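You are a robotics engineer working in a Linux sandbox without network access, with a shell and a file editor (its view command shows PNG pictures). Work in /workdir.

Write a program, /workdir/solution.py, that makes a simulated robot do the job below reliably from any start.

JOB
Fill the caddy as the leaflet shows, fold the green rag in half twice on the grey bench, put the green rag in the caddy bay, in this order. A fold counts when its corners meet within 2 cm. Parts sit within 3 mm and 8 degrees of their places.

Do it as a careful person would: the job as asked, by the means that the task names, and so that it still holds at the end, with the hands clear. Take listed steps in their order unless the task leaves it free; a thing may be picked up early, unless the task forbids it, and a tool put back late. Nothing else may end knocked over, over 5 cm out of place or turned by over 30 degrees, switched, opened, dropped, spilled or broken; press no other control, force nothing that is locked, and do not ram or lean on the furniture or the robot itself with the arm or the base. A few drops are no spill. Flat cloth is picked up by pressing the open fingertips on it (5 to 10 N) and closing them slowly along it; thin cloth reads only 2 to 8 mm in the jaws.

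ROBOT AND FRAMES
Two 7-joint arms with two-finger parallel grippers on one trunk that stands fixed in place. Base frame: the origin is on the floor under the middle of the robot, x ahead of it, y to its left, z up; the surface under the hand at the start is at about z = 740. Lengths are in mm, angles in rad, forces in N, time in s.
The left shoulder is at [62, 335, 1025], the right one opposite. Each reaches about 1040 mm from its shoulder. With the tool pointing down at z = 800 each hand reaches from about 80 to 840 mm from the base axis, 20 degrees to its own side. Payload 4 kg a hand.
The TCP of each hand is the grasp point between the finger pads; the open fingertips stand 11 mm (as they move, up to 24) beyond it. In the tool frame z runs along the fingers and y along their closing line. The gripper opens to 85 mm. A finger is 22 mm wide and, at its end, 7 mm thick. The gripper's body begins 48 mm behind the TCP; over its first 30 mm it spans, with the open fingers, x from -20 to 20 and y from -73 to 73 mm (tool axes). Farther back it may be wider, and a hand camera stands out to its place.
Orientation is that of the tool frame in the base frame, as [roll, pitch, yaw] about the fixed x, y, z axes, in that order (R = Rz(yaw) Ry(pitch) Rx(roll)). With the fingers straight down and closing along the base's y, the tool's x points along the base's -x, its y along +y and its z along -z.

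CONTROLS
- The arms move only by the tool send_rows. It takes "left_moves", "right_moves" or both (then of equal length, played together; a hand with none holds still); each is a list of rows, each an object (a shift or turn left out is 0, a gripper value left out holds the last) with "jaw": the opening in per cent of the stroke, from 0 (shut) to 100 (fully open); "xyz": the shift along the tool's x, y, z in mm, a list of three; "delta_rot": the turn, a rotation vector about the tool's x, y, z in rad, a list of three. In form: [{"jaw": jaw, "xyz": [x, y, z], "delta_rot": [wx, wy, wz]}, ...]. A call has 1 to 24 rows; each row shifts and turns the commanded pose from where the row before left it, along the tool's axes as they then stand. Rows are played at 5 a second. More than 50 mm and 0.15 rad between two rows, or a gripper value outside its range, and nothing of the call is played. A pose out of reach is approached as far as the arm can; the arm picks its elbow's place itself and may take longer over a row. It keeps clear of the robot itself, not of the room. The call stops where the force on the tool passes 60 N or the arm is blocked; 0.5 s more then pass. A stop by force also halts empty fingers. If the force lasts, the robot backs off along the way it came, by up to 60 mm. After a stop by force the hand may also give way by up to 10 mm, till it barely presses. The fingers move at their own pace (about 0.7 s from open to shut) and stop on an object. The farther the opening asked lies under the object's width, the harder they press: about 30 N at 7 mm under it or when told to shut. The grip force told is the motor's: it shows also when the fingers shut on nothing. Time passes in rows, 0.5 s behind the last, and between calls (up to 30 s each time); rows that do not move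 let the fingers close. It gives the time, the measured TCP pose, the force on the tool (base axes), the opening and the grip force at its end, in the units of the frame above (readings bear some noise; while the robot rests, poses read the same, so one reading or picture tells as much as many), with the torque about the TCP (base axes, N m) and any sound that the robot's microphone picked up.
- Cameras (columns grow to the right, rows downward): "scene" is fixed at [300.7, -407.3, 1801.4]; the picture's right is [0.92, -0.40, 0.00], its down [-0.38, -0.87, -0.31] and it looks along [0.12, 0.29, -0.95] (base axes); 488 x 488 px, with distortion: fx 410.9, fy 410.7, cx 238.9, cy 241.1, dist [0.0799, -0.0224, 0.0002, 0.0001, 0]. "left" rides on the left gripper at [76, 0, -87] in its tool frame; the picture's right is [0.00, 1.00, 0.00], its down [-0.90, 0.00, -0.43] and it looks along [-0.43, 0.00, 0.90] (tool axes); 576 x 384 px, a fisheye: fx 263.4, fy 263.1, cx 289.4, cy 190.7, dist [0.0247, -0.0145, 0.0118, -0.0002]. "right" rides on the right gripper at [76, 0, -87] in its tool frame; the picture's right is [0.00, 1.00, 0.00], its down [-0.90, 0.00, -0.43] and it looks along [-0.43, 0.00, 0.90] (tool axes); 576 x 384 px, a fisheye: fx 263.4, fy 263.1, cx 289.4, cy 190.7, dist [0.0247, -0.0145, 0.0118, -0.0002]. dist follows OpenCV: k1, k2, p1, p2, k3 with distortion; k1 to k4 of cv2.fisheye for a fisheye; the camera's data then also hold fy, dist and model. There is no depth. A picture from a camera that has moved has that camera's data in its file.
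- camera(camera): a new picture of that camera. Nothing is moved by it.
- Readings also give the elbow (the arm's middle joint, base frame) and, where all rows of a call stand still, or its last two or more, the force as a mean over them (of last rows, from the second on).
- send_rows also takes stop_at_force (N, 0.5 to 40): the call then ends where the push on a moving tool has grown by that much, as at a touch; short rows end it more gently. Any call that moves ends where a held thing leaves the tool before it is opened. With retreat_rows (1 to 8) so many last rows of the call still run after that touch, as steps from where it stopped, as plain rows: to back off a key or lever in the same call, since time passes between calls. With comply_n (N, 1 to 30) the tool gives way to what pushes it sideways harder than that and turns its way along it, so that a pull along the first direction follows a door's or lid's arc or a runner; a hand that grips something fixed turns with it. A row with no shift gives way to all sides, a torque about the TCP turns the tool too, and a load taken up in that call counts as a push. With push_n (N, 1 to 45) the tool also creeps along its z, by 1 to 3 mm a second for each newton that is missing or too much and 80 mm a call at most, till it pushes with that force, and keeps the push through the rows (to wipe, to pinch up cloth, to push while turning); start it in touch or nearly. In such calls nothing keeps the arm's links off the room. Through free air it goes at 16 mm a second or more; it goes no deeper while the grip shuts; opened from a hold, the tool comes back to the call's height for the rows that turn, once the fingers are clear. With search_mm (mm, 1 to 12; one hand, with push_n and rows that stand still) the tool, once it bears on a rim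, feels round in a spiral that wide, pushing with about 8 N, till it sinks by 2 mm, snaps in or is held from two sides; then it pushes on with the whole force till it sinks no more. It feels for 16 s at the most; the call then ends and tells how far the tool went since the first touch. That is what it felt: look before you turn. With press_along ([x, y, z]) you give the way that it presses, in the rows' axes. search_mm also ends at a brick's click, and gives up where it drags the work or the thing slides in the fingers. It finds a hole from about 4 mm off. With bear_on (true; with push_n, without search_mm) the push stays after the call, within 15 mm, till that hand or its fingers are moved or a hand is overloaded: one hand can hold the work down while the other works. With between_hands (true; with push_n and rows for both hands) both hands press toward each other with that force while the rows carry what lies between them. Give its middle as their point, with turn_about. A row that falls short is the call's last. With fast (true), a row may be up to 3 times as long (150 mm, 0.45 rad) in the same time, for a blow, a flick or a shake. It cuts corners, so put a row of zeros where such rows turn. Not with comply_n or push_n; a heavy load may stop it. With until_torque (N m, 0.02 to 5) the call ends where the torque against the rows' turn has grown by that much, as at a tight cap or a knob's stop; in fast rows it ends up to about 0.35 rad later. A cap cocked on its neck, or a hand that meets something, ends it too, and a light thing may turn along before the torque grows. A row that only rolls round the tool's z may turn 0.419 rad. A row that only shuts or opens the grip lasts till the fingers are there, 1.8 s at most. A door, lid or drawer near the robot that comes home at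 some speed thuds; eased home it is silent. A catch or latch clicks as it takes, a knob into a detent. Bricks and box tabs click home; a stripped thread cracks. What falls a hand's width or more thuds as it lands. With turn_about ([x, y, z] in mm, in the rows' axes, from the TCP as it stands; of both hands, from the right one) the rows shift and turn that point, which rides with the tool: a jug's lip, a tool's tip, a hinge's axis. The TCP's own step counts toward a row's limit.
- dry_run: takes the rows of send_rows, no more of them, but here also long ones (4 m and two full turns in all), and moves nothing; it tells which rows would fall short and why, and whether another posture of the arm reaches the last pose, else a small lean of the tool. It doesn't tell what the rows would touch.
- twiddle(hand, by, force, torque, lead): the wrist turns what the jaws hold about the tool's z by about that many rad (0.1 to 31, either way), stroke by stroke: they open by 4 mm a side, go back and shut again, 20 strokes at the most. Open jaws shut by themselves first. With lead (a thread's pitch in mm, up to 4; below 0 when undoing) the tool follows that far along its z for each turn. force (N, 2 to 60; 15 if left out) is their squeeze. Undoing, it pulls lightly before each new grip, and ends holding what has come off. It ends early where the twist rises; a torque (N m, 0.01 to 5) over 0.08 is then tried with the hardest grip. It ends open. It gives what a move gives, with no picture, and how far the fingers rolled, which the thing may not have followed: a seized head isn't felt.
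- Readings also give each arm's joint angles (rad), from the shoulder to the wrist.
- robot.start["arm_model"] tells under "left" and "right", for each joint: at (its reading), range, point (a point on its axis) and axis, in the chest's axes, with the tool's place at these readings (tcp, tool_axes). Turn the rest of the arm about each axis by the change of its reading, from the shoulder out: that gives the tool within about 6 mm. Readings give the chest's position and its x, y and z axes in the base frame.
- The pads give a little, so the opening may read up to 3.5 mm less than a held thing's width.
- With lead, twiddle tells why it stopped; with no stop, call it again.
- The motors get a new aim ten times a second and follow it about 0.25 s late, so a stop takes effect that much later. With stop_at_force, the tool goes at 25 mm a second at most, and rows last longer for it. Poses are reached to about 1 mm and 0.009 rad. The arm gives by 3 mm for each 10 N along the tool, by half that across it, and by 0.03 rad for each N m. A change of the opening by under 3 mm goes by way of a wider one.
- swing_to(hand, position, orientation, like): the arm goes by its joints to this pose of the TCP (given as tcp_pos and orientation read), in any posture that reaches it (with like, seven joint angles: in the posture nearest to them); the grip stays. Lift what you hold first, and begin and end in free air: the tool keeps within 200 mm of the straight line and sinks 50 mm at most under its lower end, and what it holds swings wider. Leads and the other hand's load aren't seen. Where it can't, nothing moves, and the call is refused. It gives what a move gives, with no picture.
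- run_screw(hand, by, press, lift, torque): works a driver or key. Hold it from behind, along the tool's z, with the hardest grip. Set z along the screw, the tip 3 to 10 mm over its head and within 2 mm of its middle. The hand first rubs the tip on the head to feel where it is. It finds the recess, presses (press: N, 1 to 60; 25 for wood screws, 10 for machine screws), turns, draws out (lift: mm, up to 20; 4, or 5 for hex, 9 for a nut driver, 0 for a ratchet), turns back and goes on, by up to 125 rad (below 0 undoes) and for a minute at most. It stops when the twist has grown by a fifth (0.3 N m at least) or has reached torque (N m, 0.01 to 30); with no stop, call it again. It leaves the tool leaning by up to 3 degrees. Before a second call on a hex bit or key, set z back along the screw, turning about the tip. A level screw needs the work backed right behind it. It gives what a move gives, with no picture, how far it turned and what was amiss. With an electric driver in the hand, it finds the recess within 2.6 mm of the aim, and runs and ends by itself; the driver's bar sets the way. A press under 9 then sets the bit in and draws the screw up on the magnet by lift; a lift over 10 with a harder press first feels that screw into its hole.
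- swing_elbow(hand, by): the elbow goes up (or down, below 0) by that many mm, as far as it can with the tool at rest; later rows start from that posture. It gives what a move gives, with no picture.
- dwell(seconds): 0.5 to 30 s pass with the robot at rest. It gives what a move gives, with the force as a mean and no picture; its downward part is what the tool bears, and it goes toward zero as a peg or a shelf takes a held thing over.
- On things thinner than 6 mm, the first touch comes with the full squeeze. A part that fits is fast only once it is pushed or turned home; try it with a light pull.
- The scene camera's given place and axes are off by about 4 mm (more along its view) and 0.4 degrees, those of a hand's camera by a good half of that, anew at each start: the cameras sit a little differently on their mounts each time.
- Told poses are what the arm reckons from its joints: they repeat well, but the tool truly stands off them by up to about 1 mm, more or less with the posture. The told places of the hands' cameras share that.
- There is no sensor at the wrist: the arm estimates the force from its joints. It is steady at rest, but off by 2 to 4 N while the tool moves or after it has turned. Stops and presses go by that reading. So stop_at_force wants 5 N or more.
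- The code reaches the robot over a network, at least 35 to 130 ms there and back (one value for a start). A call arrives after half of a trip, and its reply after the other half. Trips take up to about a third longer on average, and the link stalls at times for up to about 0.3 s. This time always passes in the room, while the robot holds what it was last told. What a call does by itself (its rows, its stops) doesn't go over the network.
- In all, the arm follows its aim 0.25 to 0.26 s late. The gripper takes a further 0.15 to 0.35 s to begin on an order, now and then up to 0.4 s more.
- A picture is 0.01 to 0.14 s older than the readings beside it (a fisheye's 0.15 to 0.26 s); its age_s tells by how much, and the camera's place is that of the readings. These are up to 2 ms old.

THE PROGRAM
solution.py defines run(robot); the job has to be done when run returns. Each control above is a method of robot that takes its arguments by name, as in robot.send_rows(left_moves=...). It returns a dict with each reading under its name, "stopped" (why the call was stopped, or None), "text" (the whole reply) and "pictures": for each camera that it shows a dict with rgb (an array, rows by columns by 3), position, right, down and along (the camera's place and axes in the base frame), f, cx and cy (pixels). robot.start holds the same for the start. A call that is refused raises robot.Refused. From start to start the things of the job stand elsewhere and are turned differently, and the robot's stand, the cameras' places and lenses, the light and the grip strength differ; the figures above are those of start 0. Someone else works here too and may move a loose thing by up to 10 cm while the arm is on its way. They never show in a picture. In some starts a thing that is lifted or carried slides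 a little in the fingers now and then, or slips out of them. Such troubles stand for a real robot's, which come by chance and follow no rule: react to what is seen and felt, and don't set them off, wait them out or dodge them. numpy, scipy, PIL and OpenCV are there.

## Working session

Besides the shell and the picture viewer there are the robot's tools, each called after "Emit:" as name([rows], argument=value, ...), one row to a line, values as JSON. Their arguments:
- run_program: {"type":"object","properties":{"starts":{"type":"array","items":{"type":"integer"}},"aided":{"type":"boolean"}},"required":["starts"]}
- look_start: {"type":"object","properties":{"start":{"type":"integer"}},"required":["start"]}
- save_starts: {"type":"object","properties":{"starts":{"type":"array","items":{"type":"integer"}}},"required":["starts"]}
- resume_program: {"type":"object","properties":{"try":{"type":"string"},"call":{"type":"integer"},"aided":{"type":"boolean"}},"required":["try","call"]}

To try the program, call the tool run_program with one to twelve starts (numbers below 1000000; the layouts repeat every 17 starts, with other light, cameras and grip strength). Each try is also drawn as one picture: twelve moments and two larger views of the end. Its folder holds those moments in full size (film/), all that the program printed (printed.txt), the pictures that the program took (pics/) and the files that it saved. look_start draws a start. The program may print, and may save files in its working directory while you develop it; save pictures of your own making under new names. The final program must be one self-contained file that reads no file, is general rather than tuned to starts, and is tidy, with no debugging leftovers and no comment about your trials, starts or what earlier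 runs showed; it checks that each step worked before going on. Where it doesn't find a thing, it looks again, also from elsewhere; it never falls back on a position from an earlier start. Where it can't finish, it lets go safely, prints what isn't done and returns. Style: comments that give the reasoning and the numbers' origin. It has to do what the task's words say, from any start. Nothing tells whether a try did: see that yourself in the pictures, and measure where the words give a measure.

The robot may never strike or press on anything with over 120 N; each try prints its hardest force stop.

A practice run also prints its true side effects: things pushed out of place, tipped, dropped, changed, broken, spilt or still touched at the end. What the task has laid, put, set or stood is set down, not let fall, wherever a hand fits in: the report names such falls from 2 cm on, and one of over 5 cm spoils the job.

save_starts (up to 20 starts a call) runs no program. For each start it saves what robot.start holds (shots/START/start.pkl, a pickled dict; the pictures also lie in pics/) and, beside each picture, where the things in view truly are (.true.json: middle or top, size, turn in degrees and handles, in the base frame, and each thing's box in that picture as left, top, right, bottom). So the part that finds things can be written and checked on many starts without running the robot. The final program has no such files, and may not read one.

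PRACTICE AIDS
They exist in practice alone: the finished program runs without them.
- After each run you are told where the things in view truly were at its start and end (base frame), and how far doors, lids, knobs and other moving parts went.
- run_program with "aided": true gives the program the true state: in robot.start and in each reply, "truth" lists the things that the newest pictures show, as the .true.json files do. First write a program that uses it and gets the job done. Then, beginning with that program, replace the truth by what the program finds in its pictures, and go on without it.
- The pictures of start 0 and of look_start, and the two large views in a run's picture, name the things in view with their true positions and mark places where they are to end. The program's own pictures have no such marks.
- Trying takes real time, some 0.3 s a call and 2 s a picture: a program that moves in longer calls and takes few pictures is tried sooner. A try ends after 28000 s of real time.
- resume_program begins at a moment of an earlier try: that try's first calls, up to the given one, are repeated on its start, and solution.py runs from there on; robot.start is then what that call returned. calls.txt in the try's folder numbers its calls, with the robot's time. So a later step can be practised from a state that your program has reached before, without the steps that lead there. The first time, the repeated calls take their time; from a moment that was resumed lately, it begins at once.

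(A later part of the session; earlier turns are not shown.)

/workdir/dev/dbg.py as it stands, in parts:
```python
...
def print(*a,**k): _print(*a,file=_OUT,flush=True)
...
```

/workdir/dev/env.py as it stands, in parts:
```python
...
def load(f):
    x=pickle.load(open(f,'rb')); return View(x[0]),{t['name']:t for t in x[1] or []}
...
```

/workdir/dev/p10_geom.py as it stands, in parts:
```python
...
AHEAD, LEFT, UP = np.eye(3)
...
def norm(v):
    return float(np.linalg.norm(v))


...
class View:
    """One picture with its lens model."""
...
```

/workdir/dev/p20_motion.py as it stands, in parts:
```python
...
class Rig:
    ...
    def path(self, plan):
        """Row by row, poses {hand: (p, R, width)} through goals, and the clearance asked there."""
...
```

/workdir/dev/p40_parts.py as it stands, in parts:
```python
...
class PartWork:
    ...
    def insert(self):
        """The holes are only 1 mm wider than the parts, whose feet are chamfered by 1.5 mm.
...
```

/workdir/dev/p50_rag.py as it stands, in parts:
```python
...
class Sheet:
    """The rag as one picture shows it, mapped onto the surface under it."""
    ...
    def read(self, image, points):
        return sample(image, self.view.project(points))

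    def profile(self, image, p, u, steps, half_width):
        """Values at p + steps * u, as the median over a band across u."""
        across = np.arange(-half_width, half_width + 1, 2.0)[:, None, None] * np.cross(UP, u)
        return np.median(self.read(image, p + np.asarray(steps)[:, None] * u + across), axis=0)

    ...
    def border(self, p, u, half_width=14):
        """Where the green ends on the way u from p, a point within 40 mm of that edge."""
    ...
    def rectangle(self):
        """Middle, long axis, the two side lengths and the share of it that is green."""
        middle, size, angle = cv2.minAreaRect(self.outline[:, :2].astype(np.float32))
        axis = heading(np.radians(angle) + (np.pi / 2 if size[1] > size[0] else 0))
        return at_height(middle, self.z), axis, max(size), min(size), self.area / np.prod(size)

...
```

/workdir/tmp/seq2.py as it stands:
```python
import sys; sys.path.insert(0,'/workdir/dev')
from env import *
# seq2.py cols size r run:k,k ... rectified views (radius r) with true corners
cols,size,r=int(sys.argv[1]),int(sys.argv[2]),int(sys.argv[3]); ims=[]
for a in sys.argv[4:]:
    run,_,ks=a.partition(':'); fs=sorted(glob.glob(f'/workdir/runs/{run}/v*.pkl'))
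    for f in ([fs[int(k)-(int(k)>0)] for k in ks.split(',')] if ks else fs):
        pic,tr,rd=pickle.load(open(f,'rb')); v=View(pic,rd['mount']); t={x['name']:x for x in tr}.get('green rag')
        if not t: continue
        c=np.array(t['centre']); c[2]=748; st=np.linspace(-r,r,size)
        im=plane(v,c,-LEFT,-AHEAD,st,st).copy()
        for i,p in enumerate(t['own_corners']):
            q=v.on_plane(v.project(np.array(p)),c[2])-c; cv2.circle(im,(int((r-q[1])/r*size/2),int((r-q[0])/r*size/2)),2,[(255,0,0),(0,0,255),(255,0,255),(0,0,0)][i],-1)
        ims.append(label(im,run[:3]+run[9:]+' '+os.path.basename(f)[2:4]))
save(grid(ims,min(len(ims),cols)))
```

View /workdir/tmp/a.png

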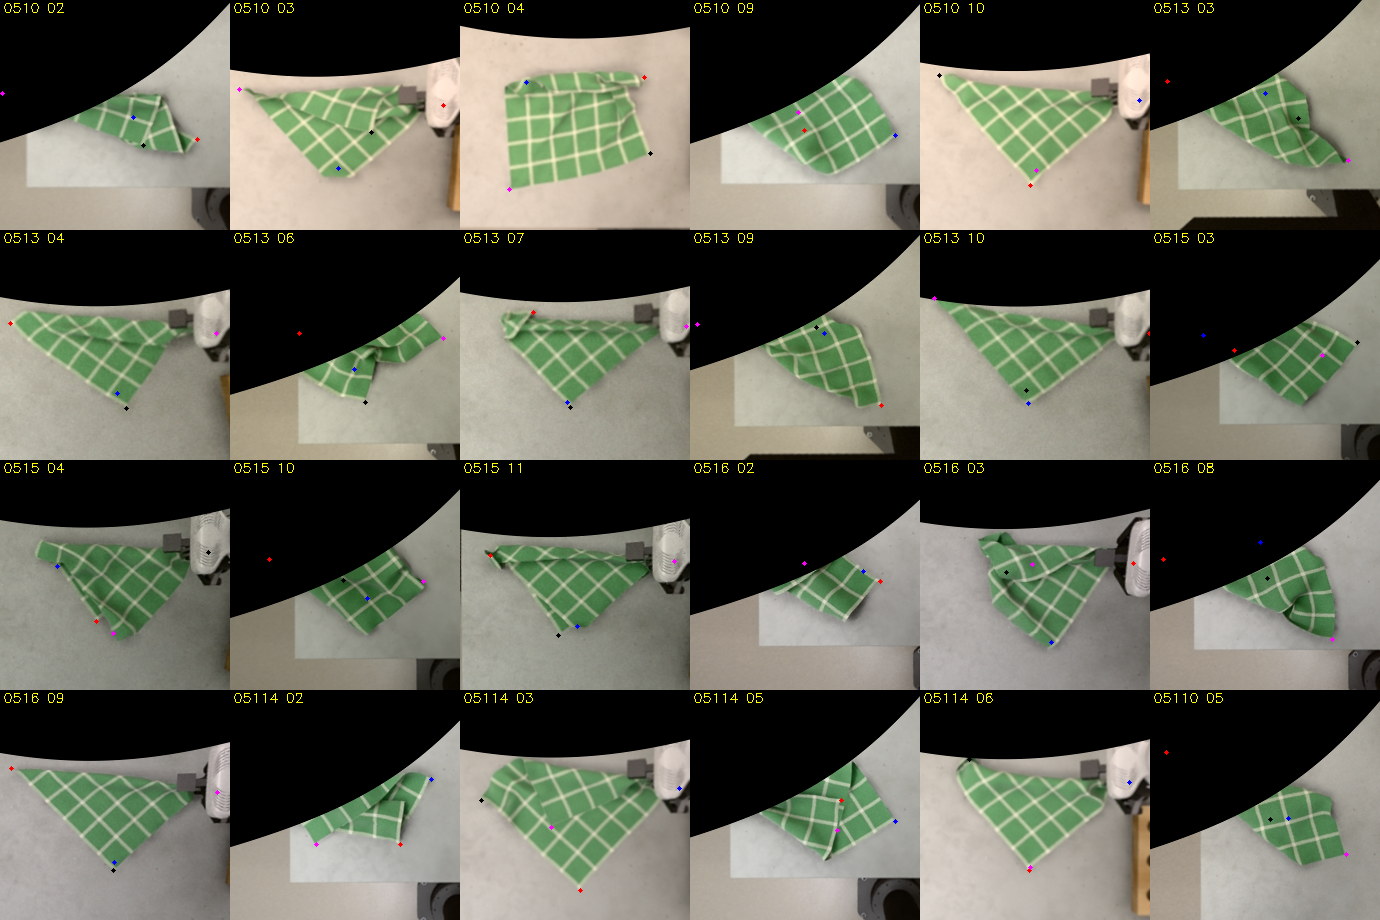

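```bash
cd /workdir; export OMP_NUM_THREADS=1; cat dev/env.py; cat > tmp/rim.py <<'E'
import sys; sys.path.insert(0,'/workdir/dev')
from env import *
def rim(s,p,u,hw=12):
    q=s.border(p,u,hw); steps=np.arange(-8,20,0.5)
    rgb=s.profile(s.rgb,q,u,steps,hw); ground=rgb[-8:].mean(0)
    cols=s.read(s.rgb,s.points); g=s.read(s.green,s.points)
    green=np.median(cols,axis=0); pale=np.median(cols[cols[:,0]>np.percentile(cols[:,0],90)],axis=0)
    sh=np.linalg.lstsq(np.column_stack([pale-ground,green-ground]),(rgb-ground).T,rcond=None)[0].sum(0)
    k=np.argmax((sh<0.5)&(steps>=0))
    return q+steps[k]*u,steps[k]
L=[('044_start15',1),('048_start15',2),('050_start3',11),('051_start0',7),('051_start10',9),('051_start11',9),('051_start12',10),('051_start14',9),('051_start7',10),('052_start1',9),('052_start5',9),
('045_start15',3),('046_start15',3),('047_start15',5),('048_start15',5),('049_start15',3),('050_start3',13),('051_start10',11),('051_start11',11),('051_start12',12),('051_start14',11),('051_start7',12),('052_start1',11),('052_start5',11),
('045_start15',4),('049_start15',4),('050_start3',14),('051_start10',12),('052_start5',12)]
for i,(run,k) in enumerate(L):
    f=sorted(glob.glob(f'/workdir/runs/{run}/v*.pkl'))[k-1]; pic,tr,rd=pickle.load(open(f,'rb')); v=View(pic,rd['mount']); c=np.array({x['name']:x for x in tr}['green rag']['own_corners'])
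    s=Sheet(v,743 if i<11 else 745 if i<24 else 751); m,a,lo,sh,fi=s.rectangle(); out=[]
    if i>=11: a=max((a,-a,np.cross(UP,a),np.cross(a,UP)),key=lambda u:u[1])
    b=np.cross(a,UP); b*=np.sign(b[0]); a=a*np.sign(a[1])
    for u,w,offs,r in ([(b,a,(-115,0,105),74)] if i<11 else [(a,b,(-48,48),74),(b,a,(-48,48),74)]):
        for o in offs:
            (p,h1),(q,h2)=rim(s,m+o*w+r*u,u),rim(s,m+o*w-r*u,-u); out.append(f'{(p-q)@u:.0f}({h1:.0f},{h2:.0f})')
    if i<11:
        o=np.argsort(c[:,1]); t=[(c[x]-c[y])[:2].astype(int).tolist() for x,y in (o[:2],o[2:])]
    else: t=f'max {np.linalg.norm(c[:,None,:2]-c[None,:,:2],axis=2).max():.0f} along {np.ptp(c@a):.0f} across {np.ptp(c@b):.0f}'
    print(run,k,f'{lo:.0f} {sh:.0f} {fi:.2f}',*out,t)
E
python3 tmp/rim.py
```

```text
import sys; sys.path.insert(0,'/workdir/dev')
from util import *
import contextlib, time
for _f in sorted(glob.glob('/workdir/dev/p[2-9]?_*.py')): exec(compile(open(_f).read(),_f,'exec'))
np.set_printoptions(precision=1,suppress=True,linewidth=220)
def load(f):
    x=pickle.load(open(f,'rb')); return View(x[0]),{t['name']:t for t in x[1] or []}
class Fake:
    class Refused(Exception): pass
    def __init__(s,k=0): s.start=start(k)
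044_start15 1 297 145 0.93 145(4,0) 147(6,2) 147(6,2) [[4, -4], [3, -5]]
048_start15 2 286 146 0.94 147(4,0) 146(5,1) 149(5,2) [[2, -4], [4, -2]]
050_start3 11 299 142 0.93 143(0,4) 143(1,8) 145(2,8) [[-9, 0], [3, 0]]
051_start0 7 296 149 0.89 146(0,0) 143(8,0) 145(7,2) [[25, -7], [11, -9]]
051_start10 9 294 143 0.94 145(5,0) 144(6,1) 144(5,2) [[-9, -5], [-7, -6]]
051_start11 9 289 151 0.92 148(4,0) 150(6,2) 146(10,2) [[0, -4], [19, -2]]
051_start12 10 289 143 0.96 139(0,0) 147(5,2) 146(5,2) [[11, 0], [8, -5]]
051_start14 9 304 145 0.95 142(0,0) 150(1,8) 151(2,8) [[-4, -2], [41, -5]]
051_start7 10 286 143 0.95 140(0,0) 147(6,2) 147(6,2) [[15, -6], [6, -8]]
052_start1 9 297 141 0.93 135(0,0) 144(2,6) 146(2,8) [[25, -12], [10, -5]]
052_start5 9 297 141 0.93 138(0,0) 145(2,8) 148(2,8) [[-8, -1], [14, -8]]
045_start15 3 161 145 0.91 142(2,0) 144(2,0) 156(6,0) 154(2,2) max 19 along 15 across 16
046_start15 3 151 142 0.93 141(4,0) 141(4,0) 142(0,6) 150(1,10) max 17 along 17 across 5
047_start15 5 150 146 0.94 146(4,0) 146(4,0) 145(0,0) 149(1,12) max 12 along 12 across 5
048_start15 5 156 148 0.92 154(11,0) 157(2,0) 142(0,6) 148(2,6) max 24 along 24 across 9
049_start15 3 149 148 0.95 149(4,0) 147(4,0) 145(0,0) 148(1,10) max 11 along 10 across 5
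050_start3 13 146 144 0.95 144(4,0) 147(4,0) 142(0,0) 146(3,4) max 14 along 10 across 10
051_start10 11 152 145 0.90 152(2,7) 152(2,8) 143(0,6) 150(0,1) max 12 along 10 across 7
051_start11 11 153 150 0.93 150(5,0) 147(4,0) 147(0,0) 151(0,1) max 18 along 5 across 18
051_start12 12 154 142 0.91 148(3,8) 151(2,8) 142(0,8) 150(0,0) max 16 along 14 across 9
051_start14 11 152 151 0.93 150(4,0) 158(4,8) 145(0,0) 151(2,2) max 17 along 16 across 10
051_start7 12 149 144 0.92 146(4,0) 146(4,0) 145(0,6) 147(0,10) max 14 along 12 across 14
052_start1 11 157 144 0.89 160(2,2) 156(6,8) 142(4,4) 143(3,0) max 39 along 38 across 22
052_start5 11 150 147 0.91 147(3,7) 154(4,8) 149(0,6) 142(1,0) max 19 along 15 across 18
045_start15 4 156 153 0.93 155(0,4) 156(6,4) 156(2,8) 156(10,9) max 23 along 18 across 22
049_start15 4 154 146 0.88 139(2,7) 155(3,3) 149(4,2) 146(3,12) max 15 along 8 across 15
050_start3 14 157 151 0.90 158(2,0) 148(5,6) 153(7,2) 152(2,0) max 26 along 19 across 20
051_start10 12 148 145 0.97 146(2,1) 146(1,1) 150(2,4) 153(1,5) max 11 along 5 across 10
052_start5 12 145 144 0.94 148(8,0) 150(8,2) 152(2,9) 149(1,10) max 13 along 12 across 13
```

```bash
cd /workdir; export OMP_NUM_THREADS=1; python3 tmp/seq2.py 4 340 170 050_start3:11 051_start0:7 051_start10:9 051_start11:9 051_start12:10 051_start14:9 051_start7:10 052_start1:9 && python3 -c "
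import cv2,numpy as np; a=cv2.imread('/workdir/tmp/a.png'); cv2.imwrite('/workdir/tmp/a.png',np.vstack([a[:280],a[340:620]]))"
```

```text
(no output)
```

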